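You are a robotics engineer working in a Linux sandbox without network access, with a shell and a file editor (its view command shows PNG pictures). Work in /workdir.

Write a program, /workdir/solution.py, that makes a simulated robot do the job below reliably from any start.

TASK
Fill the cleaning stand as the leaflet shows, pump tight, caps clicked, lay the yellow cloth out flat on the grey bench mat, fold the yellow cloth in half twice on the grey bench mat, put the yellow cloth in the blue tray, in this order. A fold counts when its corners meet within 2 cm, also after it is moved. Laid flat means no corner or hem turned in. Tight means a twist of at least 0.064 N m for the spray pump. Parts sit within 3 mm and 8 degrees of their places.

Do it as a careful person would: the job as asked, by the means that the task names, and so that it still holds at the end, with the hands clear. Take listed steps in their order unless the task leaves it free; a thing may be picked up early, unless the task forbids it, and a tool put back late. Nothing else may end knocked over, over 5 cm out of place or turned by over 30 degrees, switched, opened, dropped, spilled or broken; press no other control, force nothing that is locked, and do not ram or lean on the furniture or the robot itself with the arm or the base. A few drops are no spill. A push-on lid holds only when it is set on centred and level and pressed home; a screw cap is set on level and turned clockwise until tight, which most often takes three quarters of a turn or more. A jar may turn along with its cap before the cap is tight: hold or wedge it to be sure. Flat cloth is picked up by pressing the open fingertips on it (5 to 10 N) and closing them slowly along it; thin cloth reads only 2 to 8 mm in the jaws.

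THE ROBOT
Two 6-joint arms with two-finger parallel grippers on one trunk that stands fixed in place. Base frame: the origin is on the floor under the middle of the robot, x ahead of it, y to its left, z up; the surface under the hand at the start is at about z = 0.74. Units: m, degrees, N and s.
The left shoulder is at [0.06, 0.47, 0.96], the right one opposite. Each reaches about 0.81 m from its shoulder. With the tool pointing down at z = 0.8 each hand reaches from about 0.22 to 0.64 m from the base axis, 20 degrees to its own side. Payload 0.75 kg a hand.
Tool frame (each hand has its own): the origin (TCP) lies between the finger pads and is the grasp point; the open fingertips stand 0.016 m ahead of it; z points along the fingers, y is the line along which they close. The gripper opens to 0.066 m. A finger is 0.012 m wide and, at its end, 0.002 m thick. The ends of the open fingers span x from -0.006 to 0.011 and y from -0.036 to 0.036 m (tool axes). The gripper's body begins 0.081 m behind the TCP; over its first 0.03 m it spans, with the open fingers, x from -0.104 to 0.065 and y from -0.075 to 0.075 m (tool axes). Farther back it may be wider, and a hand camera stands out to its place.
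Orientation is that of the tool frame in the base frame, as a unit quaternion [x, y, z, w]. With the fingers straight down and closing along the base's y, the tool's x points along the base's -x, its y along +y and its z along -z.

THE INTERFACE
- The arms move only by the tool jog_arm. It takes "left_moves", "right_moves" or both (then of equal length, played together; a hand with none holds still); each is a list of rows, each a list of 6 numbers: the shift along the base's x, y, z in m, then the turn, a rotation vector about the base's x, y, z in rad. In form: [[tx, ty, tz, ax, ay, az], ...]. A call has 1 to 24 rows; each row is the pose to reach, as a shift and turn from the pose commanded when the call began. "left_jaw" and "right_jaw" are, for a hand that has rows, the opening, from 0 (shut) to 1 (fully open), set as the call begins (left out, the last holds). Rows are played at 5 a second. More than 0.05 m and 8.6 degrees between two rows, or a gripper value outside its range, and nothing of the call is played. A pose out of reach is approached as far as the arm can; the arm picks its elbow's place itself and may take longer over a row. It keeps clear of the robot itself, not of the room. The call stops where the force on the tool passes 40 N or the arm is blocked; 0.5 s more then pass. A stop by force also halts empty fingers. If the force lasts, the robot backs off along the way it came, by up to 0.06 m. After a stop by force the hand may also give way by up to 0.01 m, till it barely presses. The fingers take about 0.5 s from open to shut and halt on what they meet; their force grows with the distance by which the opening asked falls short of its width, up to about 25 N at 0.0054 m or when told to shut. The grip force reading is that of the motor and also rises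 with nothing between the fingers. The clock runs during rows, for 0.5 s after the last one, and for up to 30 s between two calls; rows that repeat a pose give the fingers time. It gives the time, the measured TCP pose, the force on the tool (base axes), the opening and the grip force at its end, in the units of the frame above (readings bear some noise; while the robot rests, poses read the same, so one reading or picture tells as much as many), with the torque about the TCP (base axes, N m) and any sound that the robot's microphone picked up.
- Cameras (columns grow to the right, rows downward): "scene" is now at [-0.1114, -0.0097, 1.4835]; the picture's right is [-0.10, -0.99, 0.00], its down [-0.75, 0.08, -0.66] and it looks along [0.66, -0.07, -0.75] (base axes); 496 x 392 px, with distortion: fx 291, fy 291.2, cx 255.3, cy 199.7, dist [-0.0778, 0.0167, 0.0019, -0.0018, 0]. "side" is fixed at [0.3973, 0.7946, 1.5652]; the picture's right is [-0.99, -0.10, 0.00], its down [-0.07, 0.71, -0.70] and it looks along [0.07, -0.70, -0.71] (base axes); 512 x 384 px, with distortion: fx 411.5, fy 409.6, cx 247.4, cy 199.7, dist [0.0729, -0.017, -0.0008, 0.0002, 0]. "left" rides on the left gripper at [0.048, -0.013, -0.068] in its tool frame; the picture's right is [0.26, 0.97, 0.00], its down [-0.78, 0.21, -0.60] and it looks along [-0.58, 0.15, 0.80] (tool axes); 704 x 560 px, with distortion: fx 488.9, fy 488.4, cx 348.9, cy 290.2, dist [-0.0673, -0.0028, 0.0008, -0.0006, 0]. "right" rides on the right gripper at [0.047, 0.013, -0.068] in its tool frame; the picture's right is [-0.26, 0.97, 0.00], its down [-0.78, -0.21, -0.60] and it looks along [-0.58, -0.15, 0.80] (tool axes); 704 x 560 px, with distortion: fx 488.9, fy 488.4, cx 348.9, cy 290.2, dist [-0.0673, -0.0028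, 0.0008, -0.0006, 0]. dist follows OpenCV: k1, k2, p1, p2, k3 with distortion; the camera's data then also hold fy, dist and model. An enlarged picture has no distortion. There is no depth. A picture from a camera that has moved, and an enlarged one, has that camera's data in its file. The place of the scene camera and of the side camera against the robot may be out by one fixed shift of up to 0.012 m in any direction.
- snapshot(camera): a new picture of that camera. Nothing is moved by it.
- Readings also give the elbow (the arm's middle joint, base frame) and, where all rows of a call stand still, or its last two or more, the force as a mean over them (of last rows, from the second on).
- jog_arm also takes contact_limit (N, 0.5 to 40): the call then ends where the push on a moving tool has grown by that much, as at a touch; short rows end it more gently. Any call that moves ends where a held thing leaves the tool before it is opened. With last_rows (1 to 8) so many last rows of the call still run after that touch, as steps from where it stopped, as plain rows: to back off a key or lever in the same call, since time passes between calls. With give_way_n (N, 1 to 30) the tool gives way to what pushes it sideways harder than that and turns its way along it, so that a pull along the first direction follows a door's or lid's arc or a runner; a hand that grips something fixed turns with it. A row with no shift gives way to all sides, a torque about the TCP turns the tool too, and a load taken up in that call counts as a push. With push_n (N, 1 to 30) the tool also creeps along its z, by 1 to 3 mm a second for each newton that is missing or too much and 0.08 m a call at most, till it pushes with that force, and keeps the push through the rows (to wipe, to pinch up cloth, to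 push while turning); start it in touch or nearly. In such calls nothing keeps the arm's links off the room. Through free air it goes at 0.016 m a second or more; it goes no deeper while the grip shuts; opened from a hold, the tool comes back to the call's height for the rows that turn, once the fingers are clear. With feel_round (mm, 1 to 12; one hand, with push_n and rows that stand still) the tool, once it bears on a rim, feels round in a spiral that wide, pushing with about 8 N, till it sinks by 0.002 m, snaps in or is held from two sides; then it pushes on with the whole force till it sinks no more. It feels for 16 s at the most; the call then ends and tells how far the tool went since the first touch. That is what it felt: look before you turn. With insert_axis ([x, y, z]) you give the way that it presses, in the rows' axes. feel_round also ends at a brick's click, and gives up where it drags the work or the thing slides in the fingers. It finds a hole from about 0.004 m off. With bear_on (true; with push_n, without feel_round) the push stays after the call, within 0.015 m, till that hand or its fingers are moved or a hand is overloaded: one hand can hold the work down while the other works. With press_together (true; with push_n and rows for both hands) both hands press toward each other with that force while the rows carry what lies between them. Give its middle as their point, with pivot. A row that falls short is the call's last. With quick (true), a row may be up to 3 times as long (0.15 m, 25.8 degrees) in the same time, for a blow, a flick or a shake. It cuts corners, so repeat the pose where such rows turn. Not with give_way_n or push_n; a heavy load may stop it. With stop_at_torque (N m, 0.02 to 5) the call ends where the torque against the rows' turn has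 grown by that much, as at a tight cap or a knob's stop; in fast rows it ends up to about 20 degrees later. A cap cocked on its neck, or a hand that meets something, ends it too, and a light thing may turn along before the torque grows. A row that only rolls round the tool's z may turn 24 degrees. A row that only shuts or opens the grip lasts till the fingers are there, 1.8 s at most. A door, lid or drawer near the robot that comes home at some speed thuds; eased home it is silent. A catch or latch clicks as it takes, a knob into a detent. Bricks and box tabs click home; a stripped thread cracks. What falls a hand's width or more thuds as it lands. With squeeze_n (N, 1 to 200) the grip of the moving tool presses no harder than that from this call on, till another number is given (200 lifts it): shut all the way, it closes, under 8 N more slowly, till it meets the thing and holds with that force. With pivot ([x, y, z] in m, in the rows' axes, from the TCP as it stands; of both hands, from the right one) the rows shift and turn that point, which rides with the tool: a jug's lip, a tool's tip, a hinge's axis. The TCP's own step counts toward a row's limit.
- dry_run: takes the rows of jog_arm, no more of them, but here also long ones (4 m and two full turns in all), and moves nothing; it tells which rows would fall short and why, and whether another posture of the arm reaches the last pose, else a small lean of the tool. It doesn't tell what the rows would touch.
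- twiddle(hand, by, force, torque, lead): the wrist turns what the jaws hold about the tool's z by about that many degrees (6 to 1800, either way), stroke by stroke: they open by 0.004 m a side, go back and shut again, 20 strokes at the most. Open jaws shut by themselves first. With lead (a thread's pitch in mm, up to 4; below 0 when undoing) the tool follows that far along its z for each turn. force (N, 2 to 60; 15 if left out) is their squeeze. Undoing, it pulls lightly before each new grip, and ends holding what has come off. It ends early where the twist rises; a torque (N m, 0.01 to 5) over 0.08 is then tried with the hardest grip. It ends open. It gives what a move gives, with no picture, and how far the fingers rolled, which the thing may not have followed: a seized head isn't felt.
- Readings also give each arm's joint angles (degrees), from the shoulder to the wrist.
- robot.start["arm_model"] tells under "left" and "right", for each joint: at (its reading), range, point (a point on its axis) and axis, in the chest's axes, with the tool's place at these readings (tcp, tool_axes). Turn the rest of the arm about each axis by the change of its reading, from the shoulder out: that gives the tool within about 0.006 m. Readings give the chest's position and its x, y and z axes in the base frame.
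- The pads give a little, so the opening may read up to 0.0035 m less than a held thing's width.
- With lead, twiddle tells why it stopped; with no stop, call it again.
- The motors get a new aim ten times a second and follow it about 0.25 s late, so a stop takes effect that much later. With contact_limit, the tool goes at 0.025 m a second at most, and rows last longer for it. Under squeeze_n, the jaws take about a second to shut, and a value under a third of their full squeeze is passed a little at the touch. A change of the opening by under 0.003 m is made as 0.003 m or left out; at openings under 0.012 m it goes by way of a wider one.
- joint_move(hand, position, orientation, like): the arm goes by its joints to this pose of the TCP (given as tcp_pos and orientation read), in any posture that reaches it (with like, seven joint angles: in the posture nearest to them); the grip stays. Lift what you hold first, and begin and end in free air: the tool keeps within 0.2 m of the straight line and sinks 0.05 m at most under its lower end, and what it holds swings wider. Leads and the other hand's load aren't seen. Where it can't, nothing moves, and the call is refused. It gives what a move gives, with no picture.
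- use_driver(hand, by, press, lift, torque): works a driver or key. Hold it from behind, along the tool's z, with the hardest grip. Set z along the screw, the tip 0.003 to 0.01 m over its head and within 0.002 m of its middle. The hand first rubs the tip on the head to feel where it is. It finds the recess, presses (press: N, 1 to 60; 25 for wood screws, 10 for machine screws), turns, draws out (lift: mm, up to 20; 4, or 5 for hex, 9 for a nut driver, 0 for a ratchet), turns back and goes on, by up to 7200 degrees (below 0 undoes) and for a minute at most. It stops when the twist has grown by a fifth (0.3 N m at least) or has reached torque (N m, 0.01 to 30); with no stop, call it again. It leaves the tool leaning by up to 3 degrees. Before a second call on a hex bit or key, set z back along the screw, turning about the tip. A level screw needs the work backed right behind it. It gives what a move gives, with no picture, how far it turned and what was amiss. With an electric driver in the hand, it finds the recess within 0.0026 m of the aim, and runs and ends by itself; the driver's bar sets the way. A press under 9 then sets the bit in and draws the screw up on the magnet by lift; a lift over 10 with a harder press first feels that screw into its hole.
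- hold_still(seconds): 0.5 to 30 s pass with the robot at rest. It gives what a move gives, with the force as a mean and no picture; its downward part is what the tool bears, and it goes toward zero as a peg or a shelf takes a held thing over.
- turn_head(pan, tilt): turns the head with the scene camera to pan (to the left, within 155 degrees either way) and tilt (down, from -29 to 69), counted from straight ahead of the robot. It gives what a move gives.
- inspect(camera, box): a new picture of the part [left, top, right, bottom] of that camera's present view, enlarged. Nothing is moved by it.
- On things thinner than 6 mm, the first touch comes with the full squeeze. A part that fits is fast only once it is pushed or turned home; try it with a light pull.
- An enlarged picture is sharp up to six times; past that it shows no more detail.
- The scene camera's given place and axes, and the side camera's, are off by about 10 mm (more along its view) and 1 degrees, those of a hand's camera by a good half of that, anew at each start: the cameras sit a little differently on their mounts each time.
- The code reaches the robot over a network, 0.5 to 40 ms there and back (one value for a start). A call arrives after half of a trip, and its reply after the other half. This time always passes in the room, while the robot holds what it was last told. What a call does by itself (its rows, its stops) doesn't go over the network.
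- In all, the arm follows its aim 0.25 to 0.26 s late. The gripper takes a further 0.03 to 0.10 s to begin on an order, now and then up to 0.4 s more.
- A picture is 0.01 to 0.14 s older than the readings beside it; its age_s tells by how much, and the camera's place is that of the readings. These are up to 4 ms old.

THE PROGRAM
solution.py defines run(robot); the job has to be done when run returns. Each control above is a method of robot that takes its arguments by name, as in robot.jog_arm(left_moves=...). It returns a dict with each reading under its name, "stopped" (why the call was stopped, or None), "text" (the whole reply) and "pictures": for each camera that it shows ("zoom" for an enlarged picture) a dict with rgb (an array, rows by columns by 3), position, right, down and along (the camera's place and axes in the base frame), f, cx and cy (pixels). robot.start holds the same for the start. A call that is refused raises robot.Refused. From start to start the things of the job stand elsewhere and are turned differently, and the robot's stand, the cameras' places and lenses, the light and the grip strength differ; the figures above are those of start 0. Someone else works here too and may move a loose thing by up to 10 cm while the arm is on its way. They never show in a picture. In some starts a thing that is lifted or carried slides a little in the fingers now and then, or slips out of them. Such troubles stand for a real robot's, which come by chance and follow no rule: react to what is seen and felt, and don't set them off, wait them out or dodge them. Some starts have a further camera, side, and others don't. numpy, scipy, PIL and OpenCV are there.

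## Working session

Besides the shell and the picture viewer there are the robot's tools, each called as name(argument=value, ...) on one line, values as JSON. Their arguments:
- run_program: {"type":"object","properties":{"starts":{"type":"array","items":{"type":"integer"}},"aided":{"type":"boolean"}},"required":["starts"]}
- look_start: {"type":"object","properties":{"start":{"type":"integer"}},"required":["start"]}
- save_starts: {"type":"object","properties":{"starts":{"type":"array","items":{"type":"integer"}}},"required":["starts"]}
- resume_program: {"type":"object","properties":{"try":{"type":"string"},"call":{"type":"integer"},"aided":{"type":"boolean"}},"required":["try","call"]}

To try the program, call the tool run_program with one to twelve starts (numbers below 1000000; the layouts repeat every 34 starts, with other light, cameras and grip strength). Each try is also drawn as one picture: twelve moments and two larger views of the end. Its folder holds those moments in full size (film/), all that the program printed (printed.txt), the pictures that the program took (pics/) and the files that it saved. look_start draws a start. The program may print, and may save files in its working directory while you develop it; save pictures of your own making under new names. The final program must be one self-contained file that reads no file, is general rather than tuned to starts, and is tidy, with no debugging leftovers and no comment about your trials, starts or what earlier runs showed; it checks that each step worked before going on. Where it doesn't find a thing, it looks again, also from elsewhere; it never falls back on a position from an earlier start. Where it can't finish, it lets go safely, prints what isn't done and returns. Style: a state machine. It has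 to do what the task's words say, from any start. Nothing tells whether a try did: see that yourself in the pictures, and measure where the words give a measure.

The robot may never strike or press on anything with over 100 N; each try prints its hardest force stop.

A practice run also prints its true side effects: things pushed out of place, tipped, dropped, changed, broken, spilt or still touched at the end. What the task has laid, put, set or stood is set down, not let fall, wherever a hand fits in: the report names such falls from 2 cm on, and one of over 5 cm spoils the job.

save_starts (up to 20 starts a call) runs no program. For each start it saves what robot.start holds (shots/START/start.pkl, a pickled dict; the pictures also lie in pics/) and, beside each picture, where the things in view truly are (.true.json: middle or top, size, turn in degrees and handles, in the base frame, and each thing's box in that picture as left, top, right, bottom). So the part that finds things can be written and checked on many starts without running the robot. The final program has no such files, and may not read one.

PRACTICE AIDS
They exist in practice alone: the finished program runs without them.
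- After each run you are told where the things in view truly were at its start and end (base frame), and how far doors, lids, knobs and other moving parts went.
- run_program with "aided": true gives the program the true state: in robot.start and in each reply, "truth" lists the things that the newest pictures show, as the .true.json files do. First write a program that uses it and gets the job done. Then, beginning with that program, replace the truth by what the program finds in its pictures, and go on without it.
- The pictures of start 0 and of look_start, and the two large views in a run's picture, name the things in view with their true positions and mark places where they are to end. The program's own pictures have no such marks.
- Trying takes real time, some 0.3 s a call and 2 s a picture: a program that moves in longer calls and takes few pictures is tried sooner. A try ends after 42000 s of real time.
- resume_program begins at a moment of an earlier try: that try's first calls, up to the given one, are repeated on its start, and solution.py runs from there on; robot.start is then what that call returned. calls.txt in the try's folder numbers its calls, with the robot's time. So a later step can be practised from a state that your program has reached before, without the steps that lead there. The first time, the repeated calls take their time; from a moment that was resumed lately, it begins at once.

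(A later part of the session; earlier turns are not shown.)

run_program(starts=[78,90,64,59,62,42,50,71,46], aided=true)

```text
start 78: the program ran to its end; ended at 983 s after 701 calls; force stops 0; side effects: none; picture: runs/024_start78/film.png
truly, at the start (base frame, m): spray bottle middle [0.407, -0.151, 0.781], turned 90.0 degrees; swab tube middle [0.346, -0.009, 0.778], turned 175.0 degrees; dust blower middle [0.291, -0.055, 0.799], turned -78.0 degrees; dust brush middle [0.319, 0.206, 0.799], turned -103.0 degrees; spray pump middle [0.513, 0.239, 0.753], turned -179.0 degrees; blue cap middle [0.531, -0.099, 0.751], turned 111.0 degrees; green cap middle [0.401, 0.222, 0.748], turned 126.0 degrees; yellow cloth middle [0.481, -0.236, 0.761], its own corners [[0.46, -0.155, 0.743], [0.509, -0.239, 0.743], [0.593, -0.323, 0.751], [0.371, -0.202, 0.746]], 24% lying open; grey bench mat top [0.595, -0.17, 0.74], turned -90.0 degrees; care tray top [0.445, -0.482, 0.744], turned -90.0 degrees; drilled block middle [0.312, 0.176, 0.772], turned -103.0 degrees; blue tray middle [0.445, -0.482, 0.751], turned -90.0 degrees; leaflet middle [0.705, -0.081, 0.873], turned -90.0 degrees
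truly, at the end (base frame, m): spray bottle middle [0.549, 0.157, 0.786], turned 86.0 degrees; swab tube middle [0.549, 0.073, 0.783], turned -114.0 degrees; dust blower middle [0.548, 0.028, 0.804], turned 138.0 degrees; dust brush middle [0.549, 0.108, 0.8], turned -55.0 degrees; spray pump middle [0.549, 0.157, 0.803], turned 71.0 degrees; blue cap middle [0.549, 0.157, 0.841], turned 127.0 degrees; green cap middle [0.549, 0.073, 0.819], turned 84.0 degrees; yellow cloth middle [0.375, -0.225, 0.749], its own corners [[0.302, -0.323, 0.781], [0.434, -0.355, 0.743], [0.458, -0.262, 0.75], [0.275, -0.052, 0.748]], 58% lying open; grey bench mat top [0.595, -0.17, 0.74], turned -90.0 degrees; care tray top [0.445, -0.482, 0.744], turned -90.0 degrees; press bar middle [0.313, 0.695, 0.756], turned -90.0 degrees; phone frame middle [0.345, 0.445, 0.756], turned -90.0 degrees; thumb nut middle [0.385, 0.607, 0.751], turned -90.0 degrees; press parts board middle [0.353, 0.695, 0.746], turned -90.0 degrees; blue tray middle [0.445, -0.482, 0.751], turned -90.0 degrees; press pad middle [0.385, 0.757, 0.754], turned -90.0 degrees

start 90: the program ran to its end; ended at 1004 s after 686 calls; force stops 1, the hardest at 40 N; side effects: none; picture: runs/024_start90/film.png
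truly, at the start (base frame, m): spray bottle middle [0.304, -0.086, 0.781], turned -49.0 degrees; swab tube middle [0.452, 0.152, 0.778], turned 22.0 degrees; dust blower middle [0.505, 0.26, 0.799], turned -105.0 degrees; dust brush middle [0.316, 0.128, 0.799], turned -70.0 degrees; spray pump middle [0.422, 0.252, 0.753], turned 156.0 degrees; blue cap middle [0.419, 0.029, 0.751], turned -70.0 degrees; green cap middle [0.448, 0.096, 0.748], turned -102.0 degrees; yellow cloth middle [0.44, -0.216, 0.762], its own corners [[0.405, -0.138, 0.743], [0.47, -0.212, 0.743], [0.561, -0.274, 0.743], [0.322, -0.213, 0.746]], 24% lying open; grey bench mat top [0.595, -0.17, 0.74], turned -90.0 degrees; care tray top [0.445, -0.482, 0.744], turned -90.0 degrees; drilled block middle [0.327, 0.1, 0.772], turned -70.0 degrees; blue tray middle [0.445, -0.482, 0.751], turned -90.0 degrees; leaflet middle [0.747, -0.007, 0.873], turned -111.0 degrees; phone frame middle [0.345, 0.445, 0.756], turned -90.0 degrees; glass back middle [0.45, 0.445, 0.753], turned -90.0 degrees; large parts board middle [0.464, 0.445, 0.746], turned -90.0 degrees
truly, at the end (base frame, m): spray bottle middle [0.549, 0.157, 0.786], turned -32.0 degrees; swab tube middle [0.549, 0.073, 0.783], turned -145.0 degrees; dust blower middle [0.549, 0.026, 0.804], turned -141.0 degrees; dust brush middle [0.549, 0.108, 0.8], turned -103.0 degrees; spray pump middle [0.549, 0.157, 0.803], turned -134.0 degrees; blue cap middle [0.549, 0.157, 0.841], turned -53.0 degrees; green cap middle [0.549, 0.073, 0.819], turned -130.0 degrees; yellow cloth middle [0.419, -0.162, 0.752], its own corners [[0.511, -0.296, 0.743], [0.378, -0.248, 0.749], [0.261, -0.05, 0.759], [0.405, -0.256, 0.744]], 43% lying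 open; grey bench mat top [0.595, -0.17, 0.74], turned -90.0 degrees; care tray top [0.445, -0.482, 0.744], turned -90.0 degrees; press bar middle [0.313, 0.695, 0.756], turned -90.0 degrees; thumb nut middle [0.385, 0.607, 0.751], turned -90.0 degrees; phone frame middle [0.345, 0.445, 0.756], turned -90.0 degrees; press parts board middle [0.353, 0.695, 0.746], turned -90.0 degrees; blue tray middle [0.445, -0.482, 0.751], turned -90.0 degrees; press pad middle [0.385, 0.757, 0.754], turned -90.0 degrees

start 64: the program ran to its end; ended at 1044 s after 755 calls; force stops 0; side effects: none; picture: runs/024_start64/film.png
truly, at the start (base frame, m): spray bottle middle [0.54, 0.237, 0.781], turned -68.0 degrees; swab tube middle [0.487, 0.278, 0.778], turned 22.0 degrees; dust blower middle [0.413, 0.303, 0.799], turned -177.0 degrees; dust brush middle [0.353, 0.21, 0.799], turned -67.0 degrees; spray pump middle [0.417, -0.051, 0.753], turned 148.0 degrees; blue cap middle [0.378, 0.051, 0.751], turned 1.0 degrees; green cap middle [0.392, 0.368, 0.748], turned -109.0 degrees; yellow cloth middle [0.576, -0.165, 0.758], its own corners [[0.55, -0.077, 0.743], [0.61, -0.152, 0.743], [0.696, -0.254, 0.743], [0.448, -0.176, 0.743]], 34% lying open; grey bench mat top [0.645, -0.07, 0.74], turned -90.0 degrees; care tray top [0.495, -0.382, 0.744], turned -90.0 degrees; drilled block middle [0.365, 0.183, 0.772], turned -67.0 degrees
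truly, at the end (base frame, m): spray bottle middle [0.599, 0.257, 0.786], turned -93.0 degrees; swab tube middle [0.599, 0.173, 0.783], turned 177.0 degrees; dust blower middle [0.599, 0.127, 0.804], turned -46.0 degrees; dust brush middle [0.599, 0.208, 0.8], turned -175.0 degrees; spray pump middle [0.599, 0.257, 0.803], turned -118.0 degrees; blue cap middle [0.599, 0.257, 0.841], turned 29.0 degrees; green cap middle [0.599, 0.173, 0.819], turned -155.0 degrees; yellow cloth middle [0.452, -0.097, 0.746], its own corners [[0.302, -0.157, 0.753], [0.598, -0.17, 0.752], [0.597, -0.175, 0.743], [0.3, -0.16, 0.748]], 51% lying open; grey bench mat top [0.645, -0.07, 0.74], turned -90.0 degrees; care tray top [0.495, -0.382, 0.744], turned -90.0 degrees; phone frame middle [0.395, 0.545, 0.756], turned -90.0 degrees; thumb nut middle [0.435, 0.707, 0.751], turned -90.0 degrees; press bar middle [0.363, 0.795, 0.756], turned -90.0 degrees; glass back middle [0.5, 0.545, 0.753], turned -90.0 degrees; large parts board middle [0.514, 0.545, 0.746], turned -90.0 degrees; blue tray middle [0.495, -0.382, 0.751], turned -90.0 degrees

start 59: the program ran to its end; ended at 959 s after 644 calls; force stops 1, the hardest at 40 N; side effects: none; picture: runs/024_start59/film.png
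truly, at the start (base frame, m): spray bottle middle [0.342, -0.159, 0.781], turned -93.0 degrees; swab tube middle [0.397, 0.064, 0.778], turned -70.0 degrees; dust blower middle [0.541, 0.229, 0.799], turned 0.0 degrees; dust brush middle [0.319, 0.132, 0.799], turned -105.0 degrees; spray pump middle [0.452, -0.044, 0.753], turned 70.0 degrees; blue cap middle [0.345, 0.218, 0.751], turned -48.0 degrees; green cap middle [0.399, 0.187, 0.748], turned 96.0 degrees; yellow cloth middle [0.413, -0.23, 0.761], its own corners [[0.39, -0.146, 0.743], [0.443, -0.23, 0.743], [0.531, -0.309, 0.747], [0.296, -0.206, 0.746]], 25% lying open; grey bench mat top [0.595, -0.22, 0.74], turned -90.0 degrees; care tray top [0.445, -0.532, 0.744], turned -90.0 degrees; drilled block middle [0.311, 0.103, 0.772], turned -105.0 degrees; blue tray middle [0.445, -0.532, 0.751], turned -90.0 degrees
truly, at the end (base frame, m): spray bottle middle [0.549, 0.107, 0.786], turned -65.0 degrees; swab tube middle [0.549, 0.023, 0.783], turned -69.0 degrees; dust blower middle [0.55, -0.024, 0.804], turned -34.0 degrees; dust brush middle [0.549, 0.059, 0.8], turned -129.0 degrees; spray pump middle [0.549, 0.107, 0.803], turned -56.0 degrees; blue cap middle [0.549, 0.107, 0.841], turned -32.0 degrees; green cap middle [0.549, 0.023, 0.819], turned -105.0 degrees; yellow cloth middle [0.387, -0.237, 0.744], its own corners [[0.516, -0.082, 0.743], [0.527, -0.38, 0.743], [0.317, -0.388, 0.748], [0.3, -0.093, 0.749]], 84% lying open; grey bench mat top [0.595, -0.22, 0.74], turned -90.0 degrees; care tray top [0.445, -0.532, 0.744], turned -90.0 degrees; press bar middle [0.313, 0.645, 0.756], turned -90.0 degrees; thumb nut middle [0.385, 0.557, 0.751], turned -90.0 degrees; press parts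 board middle [0.353, 0.645, 0.746], turned -90.0 degrees; phone frame middle [0.345, 0.395, 0.756], turned -90.0 degrees; blue tray middle [0.445, -0.532, 0.751], turned -90.0 degrees; press pad middle [0.385, 0.707, 0.754], turned -90.0 degrees

start 62: the program ran to its end; ended at 957 s after 659 calls; force stops 2, the hardest at 40 N; side effects: none; picture: runs/024_start62/film.png
truly, at the start (base frame, m): spray bottle middle [0.394, 0.102, 0.781], turned 34.0 degrees; swab tube middle [0.277, 0.028, 0.778], turned 76.0 degrees; dust blower middle [0.448, 0.259, 0.799], turned -24.0 degrees; dust brush middle [0.37, 0.294, 0.799], turned -90.0 degrees; spray pump middle [0.358, -0.053, 0.753], turned 177.0 degrees; blue cap middle [0.521, 0.022, 0.751], turned 102.0 degrees; green cap middle [0.318, 0.379, 0.748], turned -13.0 degrees; yellow cloth middle [0.53, -0.111, 0.76], its own corners [[0.494, -0.021, 0.743], [0.559, -0.106, 0.743], [0.658, -0.178, 0.744], [0.463, -0.088, 0.751]], 26% lying open; grey bench mat top [0.595, -0.07, 0.74], turned -90.0 degrees; care tray top [0.445, -0.382, 0.744], turned -90.0 degrees; drilled block middle [0.37, 0.264, 0.772], turned -90.0 degrees; blue tray middle [0.445, -0.382, 0.751], turned -90.0 degrees; leaflet middle [0.73, 0.111, 0.873], turned -102.0 degrees
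truly, at the end (base frame, m): spray bottle middle [0.549, 0.257, 0.786], turned -38.0 degrees; swab tube middle [0.549, 0.173, 0.783], turned 52.0 degrees; dust blower middle [0.549, 0.128, 0.804], turned 96.0 degrees; dust brush middle [0.549, 0.208, 0.8], turned -148.0 degrees; spray pump middle [0.549, 0.257, 0.803], turned -20.0 degrees; blue cap middle [0.549, 0.257, 0.841], turned 139.0 degrees; green cap middle [0.549, 0.173, 0.819], turned -61.0 degrees; yellow cloth middle [0.331, 0.016, 0.758], its own corners [[0.312, 0.137, 0.754], [0.351, -0.035, 0.783], [0.248, 0.034, 0.743], [0.271, 0.036, 0.743]], 30% lying open; grey bench mat top [0.595, -0.07, 0.74], turned -90.0 degrees; care tray top [0.445, -0.382, 0.744], turned -90.0 degrees; phone frame middle [0.345, 0.545, 0.756], turned -90.0 degrees; thumb nut middle [0.385, 0.707, 0.751], turned -90.0 degrees; glass back middle [0.45, 0.545, 0.753], turned -90.0 degrees; large parts board middle [0.463, 0.545, 0.746], turned -90.0 degrees; press bar middle [0.313, 0.795, 0.756], turned -90.0 degrees; blue tray middle [0.445, -0.382, 0.751], turned -90.0 degrees

start 42: the program ran to its end; ended at 994 s after 677 calls; force stops 0; side effects: none; picture: runs/024_start42/film.png
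truly, at the start (base frame, m): spray bottle middle [0.364, -0.03, 0.781], turned 83.0 degrees; swab tube middle [0.516, -0.089, 0.778], turned 148.0 degrees; dust blower middle [0.307, 0.033, 0.799], turned 104.0 degrees; dust brush middle [0.297, 0.297, 0.799], turned -105.0 degrees; spray pump middle [0.441, 0.132, 0.753], turned -107.0 degrees; blue cap middle [0.299, 0.101, 0.751], turned -134.0 degrees; green cap middle [0.368, 0.198, 0.748], turned -93.0 degrees; yellow cloth middle [0.477, -0.208, 0.758], its own corners [[0.453, -0.118, 0.743], [0.508, -0.197, 0.743], [0.59, -0.309, 0.753], [0.354, -0.204, 0.743]], 35% lying open; grey bench mat top [0.545, -0.12, 0.74], turned -90.0 degrees; care tray top [0.395, -0.432, 0.744], turned -90.0 degrees; drilled block middle [0.29, 0.268, 0.772], turned -105.0 degrees; leaflet middle [0.715, 0.057, 0.873], turned -101.0 degrees; blue tray middle [0.395, -0.432, 0.751], turned -90.0 degrees
truly, at the end (base frame, m): spray bottle middle [0.499, 0.207, 0.786], turned 118.0 degrees; swab tube middle [0.499, 0.123, 0.783], turned -115.0 degrees; dust blower middle [0.499, 0.076, 0.804], turned -100.0 degrees; dust brush middle [0.499, 0.159, 0.8], turned -141.0 degrees; spray pump middle [0.499, 0.207, 0.803], turned -142.0 degrees; blue cap middle [0.499, 0.207, 0.841], turned -106.0 degrees; green cap middle [0.499, 0.123, 0.819], turned -128.0 degrees; yellow cloth middle [0.38, -0.109, 0.745], its own corners [[0.266, -0.287, 0.743], [0.551, -0.215, 0.755], [0.473, 0.04, 0.779], [0.304, -0.006, 0.743]], 89% lying open; grey bench mat top [0.545, -0.12, 0.74], turned -90.0 degrees; care tray top [0.395, -0.432, 0.744], turned -90.0 degrees; phone frame middle [0.295, 0.495, 0.756], turned -90.0 degrees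; thumb nut middle [0.335, 0.657, 0.751], turned -90.0 degrees; press bar middle [0.263, 0.745, 0.756], turned -90.0 degrees; glass back middle [0.4, 0.495, 0.753], turned -90.0 degrees; blue tray middle [0.395, -0.432, 0.751], turned -90.0 degrees; large parts board middle [0.414, 0.495, 0.746], turned -90.0 degrees

start 50: the program ran to its end; ended at 1008 s after 714 calls; force stops 0; side effects: none; picture: runs/024_start50/film.png
truly, at the start (base frame, m): spray bottle middle [0.403, 0.169, 0.781], turned -62.0 degrees; swab tube middle [0.44, 0.035, 0.778], turned 96.0 degrees; dust blower middle [0.542, 0.306, 0.799], turned 155.0 degrees; dust brush middle [0.357, 0.306, 0.799], turned -89.0 degrees; spray pump middle [0.436, 0.264, 0.753], turned 95.0 degrees; blue cap middle [0.467, 0.165, 0.751], turned 140.0 degrees; green cap middle [0.487, 0.1, 0.748], turned -77.0 degrees; yellow cloth middle [0.496, -0.118, 0.758], its own corners [[0.467, -0.024, 0.743], [0.532, -0.101, 0.743], [0.611, -0.211, 0.771], [0.37, -0.138, 0.743]], 37% lying open; grey bench mat top [0.645, -0.07, 0.74], turned -90.0 degrees; care tray top [0.495, -0.382, 0.744], turned -90.0 degrees; drilled block middle [0.357, 0.276, 0.772], turned -89.0 degrees; blue tray middle [0.495, -0.382, 0.751], turned -90.0 degrees
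truly, at the end (base frame, m): spray bottle middle [0.599, 0.257, 0.786], turned -119.0 degrees; swab tube middle [0.599, 0.173, 0.783], turned -179.0 degrees; dust blower middle [0.599, 0.126, 0.804], turned -73.0 degrees; dust brush middle [0.599, 0.209, 0.8], turned -65.0 degrees; spray pump middle [0.599, 0.257, 0.803], turned 4.0 degrees; blue cap middle [0.599, 0.257, 0.841], turned 154.0 degrees; green cap middle [0.599, 0.173, 0.819], turned -125.0 degrees; yellow cloth middle [0.492, -0.382, 0.757], its own corners [[0.575, -0.446, 0.76], [0.565, -0.439, 0.766], [0.557, -0.439, 0.777], [0.566, -0.45, 0.751]], 27% lying open; grey bench mat top [0.645, -0.07, 0.74], turned -90.0 degrees; care tray top [0.495, -0.384, 0.744], turned -90.0 degrees; phone frame middle [0.395, 0.545, 0.756], turned -90.0 degrees; thumb nut middle [0.435, 0.707, 0.751], turned -90.0 degrees; press bar middle [0.363, 0.795, 0.756], turned -90.0 degrees; glass back middle [0.5, 0.545, 0.753], turned -90.0 degrees; large parts board middle [0.513, 0.545, 0.746], turned -90.0 degrees; blue tray middle [0.495, -0.384, 0.751], turned -90.0 degrees

start 71: the program ran to its end; ended at 882 s after 641 calls; force stops 0; side effects: none; picture: runs/024_start71/film.png
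truly, at the start (base frame, m): spray bottle middle [0.382, -0.014, 0.781], turned -131.0 degrees; swab tube middle [0.389, 0.378, 0.778], turned -170.0 degrees; dust blower middle [0.52, 0.348, 0.799], turned -173.0 degrees; dust brush middle [0.319, 0.265, 0.799], turned -104.0 degrees; spray pump middle [0.479, 0.242, 0.753], turned -81.0 degrees; blue cap middle [0.397, 0.231, 0.751], turned 74.0 degrees; green cap middle [0.325, 0.05, 0.748], turned -130.0 degrees; yellow cloth middle [0.517, -0.12, 0.759], its own corners [[0.489, -0.031, 0.743], [0.553, -0.105, 0.743], [0.608, -0.157, 0.767], [0.397, -0.114, 0.743]], 32% lying open; grey bench mat top [0.595, -0.07, 0.74], turned -90.0 degrees; care tray top [0.445, -0.382, 0.744], turned -90.0 degrees; drilled block middle [0.312, 0.236, 0.772], turned -104.0 degrees; blue tray middle [0.445, -0.382, 0.751], turned -90.0 degrees
truly, at the end (base frame, m): spray bottle middle [0.549, 0.257, 0.786], turned -124.0 degrees; swab tube middle [0.549, 0.173, 0.783], turned 107.0 degrees; dust blower middle [0.549, 0.127, 0.804], turned -66.0 degrees; dust brush middle [0.549, 0.209, 0.8], turned -152.0 degrees; spray pump middle [0.549, 0.257, 0.803], turned -151.0 degrees; blue cap middle [0.549, 0.257, 0.841], turned 123.0 degrees; green cap middle [0.549, 0.173, 0.819], turned -154.0 degrees; yellow cloth middle [0.446, -0.374, 0.756], its own corners [[0.496, -0.452, 0.773], [0.506, -0.45, 0.747], [0.518, -0.448, 0.752], [0.512, -0.447, 0.766]], 27% lying open; grey bench mat top [0.595, -0.07, 0.74], turned -90.0 degrees; care tray top [0.445, -0.382, 0.744], turned -90.0 degrees; phone frame middle [0.345, 0.545, 0.756], turned -90.0 degrees; thumb nut middle [0.385, 0.707, 0.751], turned -90.0 degrees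; glass back middle [0.45, 0.545, 0.753], turned -90.0 degrees; large parts board middle [0.463, 0.545, 0.746], turned -90.0 degrees; press bar middle [0.313, 0.795, 0.756], turned -90.0 degrees; blue tray middle [0.445, -0.382, 0.751], turned -90.0 degrees

start 46: the program ran to its end; ended at 840 s after 621 calls; force stops 1, the hardest at 40 N; side effects: none; picture: runs/024_start46/film.png
truly, at the start (base frame, m): spray bottle middle [0.432, 0.164, 0.781], turned -13.0 degrees; swab tube middle [0.383, 0.247, 0.778], turned 16.0 degrees; dust blower middle [0.494, 0.398, 0.799], turned 65.0 degrees; dust brush middle [0.334, 0.392, 0.799], turned -93.0 degrees; spray pump middle [0.323, 0.472, 0.753], turned -172.0 degrees; blue cap middle [0.367, 0.027, 0.751], turned -52.0 degrees; green cap middle [0.313, 0.225, 0.748], turned 77.0 degrees; yellow cloth middle [0.511, -0.025, 0.757], its own corners [[0.452, 0.056, 0.743], [0.543, -0.018, 0.743], [0.647, -0.096, 0.743], [0.405, -0.099, 0.743]], 36% lying open; grey bench mat top [0.595, 0.03, 0.74], turned -90.0 degrees; care tray top [0.445, -0.282, 0.744], turned -90.0 degrees; drilled block middle [0.332, 0.362, 0.772], turned -93.0 degrees; blue tray middle [0.445, -0.282, 0.751], turned -90.0 degrees; leaflet middle [0.717, 0.182, 0.873], turned -80.0 degrees
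truly, at the end (base frame, m): spray bottle middle [0.549, 0.357, 0.786], turned 25.0 degrees; swab tube middle [0.549, 0.273, 0.783], turned -43.0 degrees; dust blower middle [0.549, 0.227, 0.804], turned -7.0 degrees; dust brush middle [0.549, 0.309, 0.8], turned -140.0 degrees; spray pump middle [0.549, 0.357, 0.803], turned -109.0 degrees; blue cap middle [0.549, 0.357, 0.841], turned 0.0 degrees; green cap middle [0.549, 0.273, 0.819], turned 61.0 degrees; yellow cloth middle [0.441, -0.271, 0.756], its own corners [[0.514, -0.332, 0.761], [0.505, -0.342, 0.77], [0.515, -0.343, 0.747], [0.516, -0.329, 0.752]], 26% lying open; grey bench mat top [0.595, 0.03, 0.74], turned -90.0 degrees; care tray top [0.445, -0.282, 0.744], turned -90.0 degrees; phone frame middle [0.345, 0.645, 0.756], turned -90.0 degrees; drilled block middle [0.332, 0.362, 0.772], turned -93.0 degrees; glass back middle [0.45, 0.645, 0.753], turned -90.0 degrees; large parts board middle [0.463, 0.645, 0.746], turned -90.0 degrees; thumb nut middle [0.385, 0.807, 0.751], turned -90.0 degrees; blue tray middle [0.445, -0.282, 0.751], turned -90.0 degrees
```

```bash
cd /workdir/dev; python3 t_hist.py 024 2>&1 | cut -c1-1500
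```

```text
42 |275 J0.35/.33 P|312 J0.37/.36 P|340 J0.52/.49 P|371 J0.52/.49 S|390 J0.38/.37 D|408 J0.43/.40 P|433 J0.48/.46 P|463 J0.87/.82 P|492 J0.88/.84 P|521 J0.86/.81 P|548 J0.9/.86 S|567 J0.41/.39 D|585 J0.31/.30 P|616 J0.92/.88 P|646 J0.88/.83 P|677 J0.89/.84 Not done: lay the cloth out fl 994s TRAY 
46 |268 J0.36/.35 P|300 J0.99/.94 F1|332 J0.5/.47 F2|363 J0.27/.22 S|392 J0.21/.20 P !force on the tool pass|423 J0.26/.25 P|458 J0.92/.88 P|491 J1.0/.95 P|522 J1.0/.96 F1|556 J0.51/.48 F2|587 J0.26/.22 stow|621 J0.26/.22 The job is done. 840s TRAY 
50 |283 J0.37/.38 P|315 J0.99/.95 F1|347 J0.51/.48 F2 !fingers have caught on|374 J0.52/.45 F2|407 J0.26/.22 S|433 J0.26/.26 D|451 J0.2/.19 D|469 J0.23/.22 P|498 J0.37/.34 P|531 J0.99/.95 P|560 J0.87/.82 P|590 J1.0/.96 P|620 J1.0/.96 F1|652 J0.52/.49 F2|683 J0.27/.22 stow|714 J0.27/.21 The job is done. 1008s TRAY 
59  !stroke was cut short. !dust blower needs anot|340 J0.25/.23 P|374 J0.49/.45 D|392 J0.33/.32 D|410 J0.23/.21 D|429 J0.17/.17 D|449 J0.19/.18 D|467 J0.23/.21 P|496 J0.57/.52 P|525 J0.93/.87 D|543 J0.58/.54 P !cloth is not where it |554 J0.58/.54 P|584 J1.0/.96 noplan P|614 J0.85/.81 P|644 J0.84/.80 Not done: lay the cloth out fl 958s TRAY 
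62  !spray pump is not wher !force on the tool pass|320 J0.26/.25 P|351 J0.93/.89 P|381 J0.98/.94 P|410 J1.0/.96 P|442 J0.86/.81 P|473 J0.93/.91 P|504 J1.0/.96 P|534 J1.0/.96 F1|566 J0.52/.49 F2 !fingers have caught on|592 J0.52/.45 noplan S|611 J0.47/.40 D|640 J0.25/.23 D|659 J0.3/.26 Not done: lay the cloth out fl 957s TRAY 
64 |348 J0.34/.33 D|367 J0.62/.63 P|400 J0.95/.91 P|433 J0.84/.80 P|466 J1.0/.97 F1|498 J0.52/.49 F2|530 J0.27/.22 P|566 J0.38/.35 P|602 J0.43/.42 P|633 J0.83/.81 P|668 J1.0/.96 P|699 J1.0/.97 F1|731 J0.52/.49 F2 !fingers have caught on Not done: fold the cloth again 1044s TRAY 
71 |267 J0.32/.31 P|298 J0.87/.83 P|328 J0.95/.91 P|358 J1.0/.95 F1|390 J0.53/.48 F2|421 J0.27/.22 S|450 J0.43/.40 P|480 J0.64/.59 P|513 J0.9/.86 P|543 J1.0/.95 F1|575 J0.52/.48 F2|606 J0.27/.22 stow|641 J0.27/.22 The job is done. 882s TRAY 
78 |287 J0.24/.22 D|305 J0.51/.49 P|337 J0.38/.35 P|372 J0.4/.37 P|405 J0.7/.66 P|439 J0.87/.82 P|470 J0.99/.96 F1|504 J0.52/.48 noplan P|534 J0.5/.46 P|566 J0.55/.50 P|598 J0.54/.50 S|617 J0.43/.42 D|637 J0.36/.34 P|669 J0.35/.34 P|701 J0.58/.55 Not done: lay the cloth out fl 982s TRAY 
90 |259 J0.24/.22 P|294 J0.47/.46 P|324 J0.99/.95 F1|356 J0.53/.48 F2|388 J0.27/.22 S !cloth has slipped out |413 J0.27/.26 P !force on the tool pass|442 J0.27/.25 P|471 J0.27/.24 S|490 J0.44/.41 P|520 J0.98/.93 P|550 J0.99/.95 F1|582 J0.52/.48 F2 !fingers have caught on|607 J0.52/.45 noplan S|627 J0.48/.41 D|654 J0.42/.39 P|686 J0.43/.40 Not done: lay the cloth out fl 1004s TRAY 
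```

```bash
cd /workdir/dev; cat t_ev.py; cat t_f2.py; cat e_probe.py
```

```text
"""fold geometry from events.pkl: t_ev.py RUN.."""
import sys,glob,pickle
from dv import *
np.set_printoptions(precision=0,suppress=True,linewidth=240)
def events(d):
    try: f=open(d+'/events.pkl','rb')
    except OSError: return []
    E=[]
    while True:
        try: E.append(pickle.load(f))
        except EOFError: return E
def folds(run):
    for d in sorted(glob.glob(f'/workdir/runs/{run}_start*')):
        cur=None
        for e in events(d):
            if e['tag']=='corners': cur=dict(dir=d.split('/')[-1],corners=e,ends=[],layers=e['folds'])
            elif cur is not None:
                if e['tag']=='ends': cur['ends'].append(e)
                else: cur[e['tag']]=e
                if e['tag']=='judge':
                    if 'folded' in cur: yield cur
                    cur=None
def spread(C): return length((C[:,None]-C[None])[...,:2]).max()*1e3
if __name__=='__main__':
  FF=[r for run in sys.argv[1:] for r in folds(run)]
  for r in FF:
    if r['layers']!=1: continue
    c0,cf,cj=r['corners']['C'],r['folded']['C'],r['judge']['C']; seen=r['corners']['data']
    H=[int(length((c0-c)[:,:2]).argmin()) for c in seen]; rest=[i for i in range(4) if i not in H]; Ly=[rest[int(length(c0[rest]-c0[i]).argmin())] for i in H]
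    bias=seen-c0[H]; bias[:,2]=0; ends=r['folded']['ends']; al=unit(ends[1]-ends[0]); way=np.cross(al,UP); F=np.array([al,way])*1e3
    f=lambda v:(v@F.T).ravel(); T=np.array([r['folded']['tips'][h][0] for h in HANDS]); fl=np.array([r['folded']['flap'][h] for h in HANDS])*1e3
    rel=(cj[H]-T+bias)@F.T; rel[:,0]+=fl[:,1]; rel[:,1]-=fl[:,0]
    st=''.join('HS'[int(r['taken']['C'][i][2]-r['taken']['tips'][h][0][2]>0.012)] for h,i in zip(HANDS,H))
    print(r['dir'][9:],r['judge']['n'],st,'F1 top-ly',f(cj[H]-cj[Ly]),'d',length((cj[H]-cj[Ly])[:,:2])*1e3,'sighterr',f(ends-r['ends'][-1]['C'][Ly]-bias),'lymv',f(r['ends'][-1]['C'][Ly]-r['ends'][0]['C'][Ly]),f(cf[Ly]-r['ends'][-1]['C'][Ly]),f(cj[Ly]-cf[Ly]),'c-tip',rel.ravel(),'flap',fl[:,0],'z',cj[H,2]*1e3-740)
  for r in FF:
    if r['layers']!=2: continue
    c0,cf,cj=r['corners']['C'],r['folded']['C'],r['judge']['C']; seen=r['corners']['data'][1]
    o=np.argsort(length((c0-seen)[:,:2])); O,I=sorted(o[:2],key=lambda i:c0[i,2]); B,T=sorted(o[2:],key=lambda i:c0[i,2])
    ends=r['folded']['ends']; al=unit(ends[1]-ends[0]); way=np.cross(UP,al); F=np.array([way,al])*1e3; f=lambda v:F@v
    bias=f(seen)-np.array([min(f(c0[O])[0],f(c0[I])[0]),max(f(c0[O])[1],f(c0[I])[1])]); cl=r['ends'][-1]['C']
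    serr=f(ends[1])-bias-np.maximum(f(cl[B]),f(cl[T])); tip=r['folded']['tips']['right'][0]; fl=np.array(r['folded']['flap']['right'])*1e3
    print(r['dir'][9:],r['judge']['n'],'F2 I-O0',f(c0[I]-c0[O]),'T-B0',f(c0[T]-c0[B]),'w',np.array(list(r['taken']['w'].values()))*1e3,'bias',bias,'sighterr',serr,'Bmv',f(cl[B]-r['ends'][0]['C'][B]),f(cf[B]-cl[B]),f(cj[B]-cf[B]),'after-B: T',f(cj[T]-cj[B]),'I',f(cj[I]-cj[B]),'O',f(cj[O]-cj[B]),'I,O-tip-flap',f(cj[I]-tip)+bias-[fl[0],-fl[1]],f(cj[O]-tip)+bias-[fl[0],-fl[1]],'max %.0f'%spread(cj))
"""t_f2.py RUN..: every second-fold trial, step by step (mm; along the fold way, then along the far side)"""
import sys,glob
from t_ev import *
def trials(run):
    for d in sorted(glob.glob(f'/workdir/runs/{run}_start*')):
        cur=None; var=None
        for e in events(d)+[dict(tag='corners',folds=0)]:
            if e['tag']=='variant': var=e
            elif e['tag']=='corners':
                if cur and cur['ends']: yield cur
                cur=dict(dir=d.split('/')[-1],corners=e,ends=[],var=var) if e['folds']==2 else None
            elif cur is not None:
                if e['tag']=='ends': cur['ends'].append(e)
                else: cur.setdefault(e['tag'],e)
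if __name__=='__main__':
  for run in sys.argv[1:]:
    for r in trials(run):
        c0=r['corners']['C']; seen=r['corners']['data']
        o=np.argsort(length((c0-seen[1])[:,:2])); O,I=sorted(o[:2],key=lambda i:c0[i,2]); B,T=sorted(o[2:],key=lambda i:c0[i,2])
        al=-unit(seen[0]-seen[1]); way=np.cross(UP,al); F=np.array([way,al])*1e3; f=lambda v:F@v
        bias=f(seen[1])-np.array([min(f(c0[O])[0],f(c0[I])[0]),max(f(c0[O])[1],f(c0[I])[1])])
        v=r['var'] or {}; print(r['dir'],r['corners']['n'],v.get('var'),v.get('run'),'w',np.array(list(r['taken']['w'].values()))*1e3,'I-O',f(c0[I]-c0[O]),'T-B',f(c0[T]-c0[B]),'bias',bias)
        for e in [r[k] for k in('pressed','closed','taken') if k in r]:
            tip=e['tips']['right'][0]; C=e['C']; print('   ',e['tag'],'tip z %.0f'%((tip[2]-TABLE)*1e3),'O-tip',f(C[O]-tip)+bias,'%.0f'%((C[O]-tip)[2]*1e3),'I-tip',f(C[I]-tip)+bias,'%.0f'%((C[I]-tip)[2]*1e3))
        for e in r['ends']+[r[k] for k in('folded','judge') if k in r]:
            tip=e['tips']['right'][0]; C=e['C']
            print('   ',e['tag'],e['n'],'B',f(C[B]-c0[B]),'T-B',f(C[T]-C[B]),'tip-B',f(tip-C[B])-bias,'%.0f'%((tip[2]-TABLE)*1e3),'O-tip',f(C[O]-tip)+bias,'%.0f'%((C[O]-tip)[2]*1e3),'I-tip',f(C[I]-tip)+bias,'%.0f'%((C[I]-tip)[2]*1e3),
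                  *(['serr',f(e['data'][1])-bias-np.maximum(f(C[B]),f(C[T]))] if 'data' in e else []))
def cloth_truth(tag):
    t=TAP.truth.get('yellow cloth')
    if not t: return
    C=np.array(t['own_corners']); D=length(C[:,None]-C[None])
    note('  TRUE',tag,'open',t['lies_open'],'top',t['top_z'],(C*1e3).ravel().round().astype(int),'d01 12 23 30 02 13',(D[[0,1,2,3,0,1],[1,2,3,0,2,3]]*1e3).round().astype(int))
def probe(tag,name=None):
    c,b=JOB.cell,JOB.bench
    if tag=='survey':
        v=np.r_[c.calibration.values,c.calibration.rise]; note('  rise',v[30]*1e3); pickle.dump(v,open('cal.pkl','wb')); save(b)
        note('  found',[(n[-6:],((t.point(t.shape.height/2)-TAP.truth[n]['centre'])*1e3).round(1).tolist()) for n,t in b.things.items() if n in TAP.truth and n in PARTS],'missing',set(PARTS)-set(b.things))
    elif tag=='error':
        if not isinstance(name,Trouble): note('BUG',traceback.format_exc()[-600:])
    elif tag=='twist':
        T=TAP.last['left_wrist_torque']; a=c.arms['left']; lag=(a.aim-a.q)[5]/DEG
        c.view('scene',b.things['spray bottle'].point(0.06),0.07); p,bo=TAP.truth.get('spray pump'),TAP.truth.get('spray bottle')
        if p and bo: note('  TRUE twist Tz',T[2],'lag %.2f'%lag,'pump',p['yaw'],'bottle',bo['yaw'],'rel',(p['yaw']-bo['yaw']+180)%360-180,'z',p['centre'][2],bo['centre'][2],'tilt',p['tilt'],bo['tilt'])
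    elif tag=='mounted':
        save(b)
        if TAP.truth: note('  TRUE',name,tru(name),tru(MOUNTS[name][0]))
    else:
        F=JOB.folder; ev=dict(tag=tag,n=TAP.n,folds=JOB.folds_made,tips={h:(F.tip(h).p,F.tip(h).R) for h in HANDS},w={h:a.width for h,a in c.arms.items()})
        if tag=='folded': ev.update(ends=name[1],flap={h:(p.flap,p.beside) for h,p in name[0].items()})
        elif name is not None: ev['data']=np.array(name)
        if tag=='judge': save(b)
        elif tag=='released':
            for h in HANDS:
                if length(c.arms[h].pose.p-PARKED[h].p)>0.05: c.view(h)
        elif tag in ('folded','stack up','stack down','hang') and TAP.truth:
            tips=[a.pose.p for h,a in c.arms.items() if h in F.holding]
            pts=np.array(tips+[np.array(p) for p in TAP.truth['yellow cloth']['own_corners']]+[at_height(p,TABLE) for p in tips])
            c.view('scene',pts,0.05)
        t=TAP.truth.get('yellow cloth') if TAP.truth else None
        if t: ev['C']=np.array(t['own_corners'])
        if tag in ('judge','laid','hang','stack up','stack down'): cloth_truth(tag)
        pickle.dump(ev,open('events.pkl','ab'))
```

```bash
cd /workdir/dev; sed -i "s/f(e\['data'\]\[1\])/f(e['data'][-1])/" t_f2.py; python3 t_ev.py 024 2>&1 | cut -c1-260; cat t_tw.py; python3 t_tw.py 024 2>&1 | cut -c1-420 | tail -40
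```

```text
46 332 HH F1 top-ly [ 8. -2. -0.  5.] d [8. 5.] sighterr [ 4.  0.  0. -3.] lymv [ 0. -1.  0.  0.] [ 0.  0. -0.  2.] [0. 0. 0. 0.] c-tip [-4.  0. -7. 10.] flap [35. 35.] z [11.  8.]
46 556 SS F1 top-ly [  9.  -6.   2. -12.] d [11. 12.] sighterr [ 2.  0. -2. -4.] lymv [0. 0. 0. 1.] [0. 0. 0. 1.] [0. 0. 0. 0.] c-tip [-0. -6. -4. -7.] flap [35. 36.] z [15. 13.]
50 347 HH F1 top-ly [ 9.  5.  3. -3.] d [10.  4.] sighterr [-0. -0.  4.  4.] lymv [0. 0. 0. 0.] [0. 0. 0. 0.] [0. 0. 0. 0.] c-tip [ 3.  6. -7. -7.] flap [35. 36.] z [ 9. 11.]
50 652 HS F1 top-ly [13.  3.  9. -6.] d [13. 11.] sighterr [-1.  2. 10.  5.] lymv [-0. -3.  0.  2.] [-0. -1.  1. -0.] [0. 0. 0. 1.] c-tip [  5.   1.  -5. -10.] flap [36. 35.] z [11. 17.]
62 566 HH F1 top-ly [ 8. -3.  1. -5.] d [9. 5.] sighterr [ 2. -1. -0. -7.] lymv [ 0.  0. -0. -1.] [ 0.  0. -2.  5.] [ 0.  0. -0. -1.] c-tip [-3. -2. -7.  6.] flap [36. 35.] z [10. 13.]
64 498 HH F1 top-ly [ 12.  -6.   5. -10.] d [13. 11.] sighterr [1. 2. 2. 2.] lymv [-0. -6.  1.  5.] [ 1. -0.  0.  5.] [0. 0. 0. 1.] c-tip [ 5. -4. -4. -5.] flap [35. 36.] z [11. 12.]
64 731 HH F1 top-ly [ 6. -5.  2. -4.] d [8. 4.] sighterr [-1.  0.  3. -0.] lymv [-0. -4.  0.  3.] [-0. -1.  0.  1.] [-1.  0.  0.  0.] c-tip [-1. -6. -8. -3.] flap [36. 36.] z [14. 12.]
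71 390 HH F1 top-ly [ 9. -3.  5. -7.] d [9. 9.] sighterr [ 1. -1.  1. -1.] lymv [0. 0. 0. 0.] [0. 0. 0. 0.] [0. 0. 0. 0.] c-tip [ 0. -1. -3. -5.] flap [34. 36.] z [10.  8.]
71 575 HH F1 top-ly [ 8. -6.  3. -6.] d [10.  7.] sighterr [1. 0. 0. 0.] lymv [0. 0. 0. 0.] [0. 0. 0. 0.] [0. 1. 0. 0.] c-tip [-3. -4. -4. -6.] flap [35. 35.] z [ 9. 10.]
78 504 HS F1 top-ly [ 8. -2.  0. -6.] d [8. 6.] sighterr [ 3.  2.  1. -3.] lymv [0. 0. 0. 0.] [1. 2. 0. 0.] [0. 0. 0. 0.] c-tip [-1. -0. -7. -4.] flap [35. 35.] z [13. 17.]
90 356 HS F1 top-ly [ 11.  -8.  -1. -11.] d [14. 11.] sighterr [ 5. -2.  1. -4.] lymv [ 0. -1. -0.  2.] [ 0. -3.  1.  3.] [0. 0. 0. 0.] c-tip [-3. -5. -7. -3.] flap [35. 36.] z [ 9. 19.]
90 582 HH F1 top-ly [16.  2. 11. -8.] d [16. 14.] sighterr [3. 2. 9. 0.] lymv [-0. -3.  0.  3.] [-0. -3.  1.  3.] [0. 1. 1. 3.] c-tip [ 3.  1. -2. -2.] flap [34. 36.] z [12.  9.]
46 363 F2 I-O0 [ 8. -2.] T-B0 [-0.  5.] w [11.  7.] bias [-0.  0.] sighterr [ 0. -3.] Bmv [-2. -0.] [0. 0.] [0. 0.] after-B: T [3. 5.] I [ 3. -1.] O [-16.   2.] I,O-tip-flap [-2. -4.] [-21.  -1.] max 19
46 587 F2 I-O0 [ 9. -6.] T-B0 [  2. -12.] w [8. 7.] bias [-1.  2.] sighterr [ 2. -7.] Bmv [-5.  3.] [0. 0.] [0. 0.] after-B: T [  4. -14.] I [  1. -11.] O [-8. -7.] I,O-tip-flap [-7. -4.] [-16.  -0.] max 15
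50 407 F2 I-O0 [1. 8.] T-B0 [ 3. -3.] w [8. 6.] bias [ 2. -0.] sighterr [2. 2.] Bmv [-14.   3.] [0. 0.] [0. 0.] after-B: T [ 3. -3.] I [-0. -1.] O [-13.  -5.] I,O-tip-flap [-6. -2.] [-19.  -6.] max 16
50 683 F2 I-O0 [13.  2.] T-B0 [ 9. -7.] w [9. 7.] bias [ 1. -1.] sighterr [ 4. -5.] Bmv [-3.  4.] [0. 0.] [0. 0.] after-B: T [ 8. -5.] I [-1. -7.] O [-8. -9.] I,O-tip-flap [-14.  -3.] [-20.  -5.] max 16
64 530 F2 I-O0 [12. -6.] T-B0 [  5. -10.] w [10.  6.] bias [-0.  3.] sighterr [ 4. -3.] Bmv [-1.  2.] [0. 0.] [-1.  0.] after-B: T [  3. -10.] I [ -1. -12.] O [-17.  -3.] I,O-tip-flap [ -8. -10.] [-24.  -1.] max 21
71 421 F2 I-O0 [ 9. -3.] T-B0 [ 5. -7.] w [6. 7.] bias [-4. -0.] sighterr [ 1. -3.] Bmv [-2.  1.] [0. 0.] [0. 0.] after-B: T [ 5. -6.] I [ 3. -8.] O [-15.  -9.] I,O-tip-flap [-4. -6.] [-22.  -7.] max 20
71 606 F2 I-O0 [ 8. -6.] T-B0 [ 3. -6.] w [6. 8.] bias [-4. -1.] sighterr [ 1. -2.] Bmv [0. 1.] [0. 0.] [0. 0.] after-B: T [ 2. -7.] I [  1. -10.] O [-17.  -6.] I,O-tip-flap [-2. -9.] [-20.  -5.] max 19
90 388 F2 I-O0 [11. -8.] T-B0 [ -1. -11.] w [8. 7.] bias [ 5. -1.] sighterr [ 3. -6.] Bmv [-5.  4.] [0. 0.] [0. 0.] after-B: T [  3. -13.] I [ 1. -9.] O [-13.  -6.] I,O-tip-flap [-5. -3.] [-19.   1.] max 17
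import sys,glob,re
from dv import *
np.set_printoptions(precision=0,suppress=True,linewidth=200)
for run in sys.argv[1:]:
  for d in sorted(glob.glob(f'/workdir/runs/{run}_start*')):
    N=open(d+'/notes.txt').read(); tw=[(int(m[0]),m[1]) for m in re.findall(r'\[(\d+) \d+s\]   twisted (.*)',N)]
    if not tw: continue
    R=Run(d.split('/')[-1]); n=[a for a,_ in tw]; T=[R.tool(k,'left') for k in n]
    lean=np.array([angle_between(t.R[:,2],-UP)/DEG for t in T]); F=np.array([length(np.array(R.L[k][1]['left_contact_force'])) for k in n])
    err=np.array([[float(x) for x in re.findall(r'\[(.*?)\]',s)[0].split()] for _,s in tw])
    tr=np.array([[float(x) for x in m] for m in re.findall(r'pump (\S+) bottle (\S+) rel \S+ z (\S+) (\S+) tilt (\S+)',N)])
    db=(np.diff(tr[:,1])+180)%360-180; dp=(np.diff(tr[:,0])+180)%360-180
    t=[int(x) for x in re.findall(r'\[\d+ (\d+)s\]   twisted',N)]
    print(d[14:],'x %.0f'%(T[0].p[0]*1e3),'lean %.0f'%np.median(lean),'bend',np.percentile([R.q[k]['left'][2]/DEG for k in n],[0,100]),'F',np.percentile(F,[50,100]),'dz %.1f'%err[:,2].mean(),'dxy %.1f'%length(err[:,:2]).mean(),'pump %d bottle %d'%(-dp.sum(),-db.sum()),'zb',np.percentile(tr[:,3]*1e3,[50,100]),'seat',(tr[[0,-1],2]-tr[[0,-1],3])*1e3,'cut',N.count('Trouble in tighten'),'force',N.count('(left hand): the force on the tool passed'),'t',t[-1]-t[0])
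024_start42 x 499 lean 2 bend [63. 64.] F [12. 20.] dz -4.7 dxy 6.4 pump 700 bottle -12 zb [787. 788.] seat [23. 17.] cut 0 force 0 t 107
024_start46 x 542 lean 2 bend [68. 69.] F [10. 18.] dz -3.3 dxy 5.9 pump 697 bottle 9 zb [787. 788.] seat [23. 17.] cut 0 force 0 t 88
024_start50 x 605 lean 1 bend [26. 28.] F [15. 33.] dz -4.6 dxy 6.0 pump 777 bottle 88 zb [787. 788.] seat [23. 17.] cut 0 force 0 t 117
024_start59 x 544 lean 9 bend [32. 35.] F [12. 26.] dz 3.0 dxy 7.7 pump 993 bottle 8 zb [788. 791.] seat [27. 17.] cut 1 force 2 t 125
024_start62 x 538 lean 2 bend [59. 61.] F [ 7. 24.] dz 0.2 dxy 6.4 pump 784 bottle 75 zb [788. 789.] seat [23. 17.] cut 0 force 5 t 99
024_start64 x 601 lean 4 bend [26. 39.] F [12. 33.] dz 0.5 dxy 7.6 pump 1608 bottle 10 zb [787. 788.] seat [26. 17.] cut 0 force 0 t 206
024_start71 x 545 lean 2 bend [56. 58.] F [ 6. 17.] dz 2.0 dxy 6.5 pump 720 bottle 19 zb [788. 789.] seat [23. 17.] cut 0 force 0 t 94
024_start78 x 551 lean 1 bend [27. 36.] F [15. 27.] dz -2.2 dxy 6.2 pump 699 bottle 14 zb [787. 789.] seat [23. 17.] cut 0 force 0 t 95
024_start90 x 549 lean 2 bend [36. 38.] F [12. 26.] dz 0.4 dxy 6.5 pump 691 bottle 1 zb [788. 788.] seat [23. 17.] cut 0 force 3 t 83
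```

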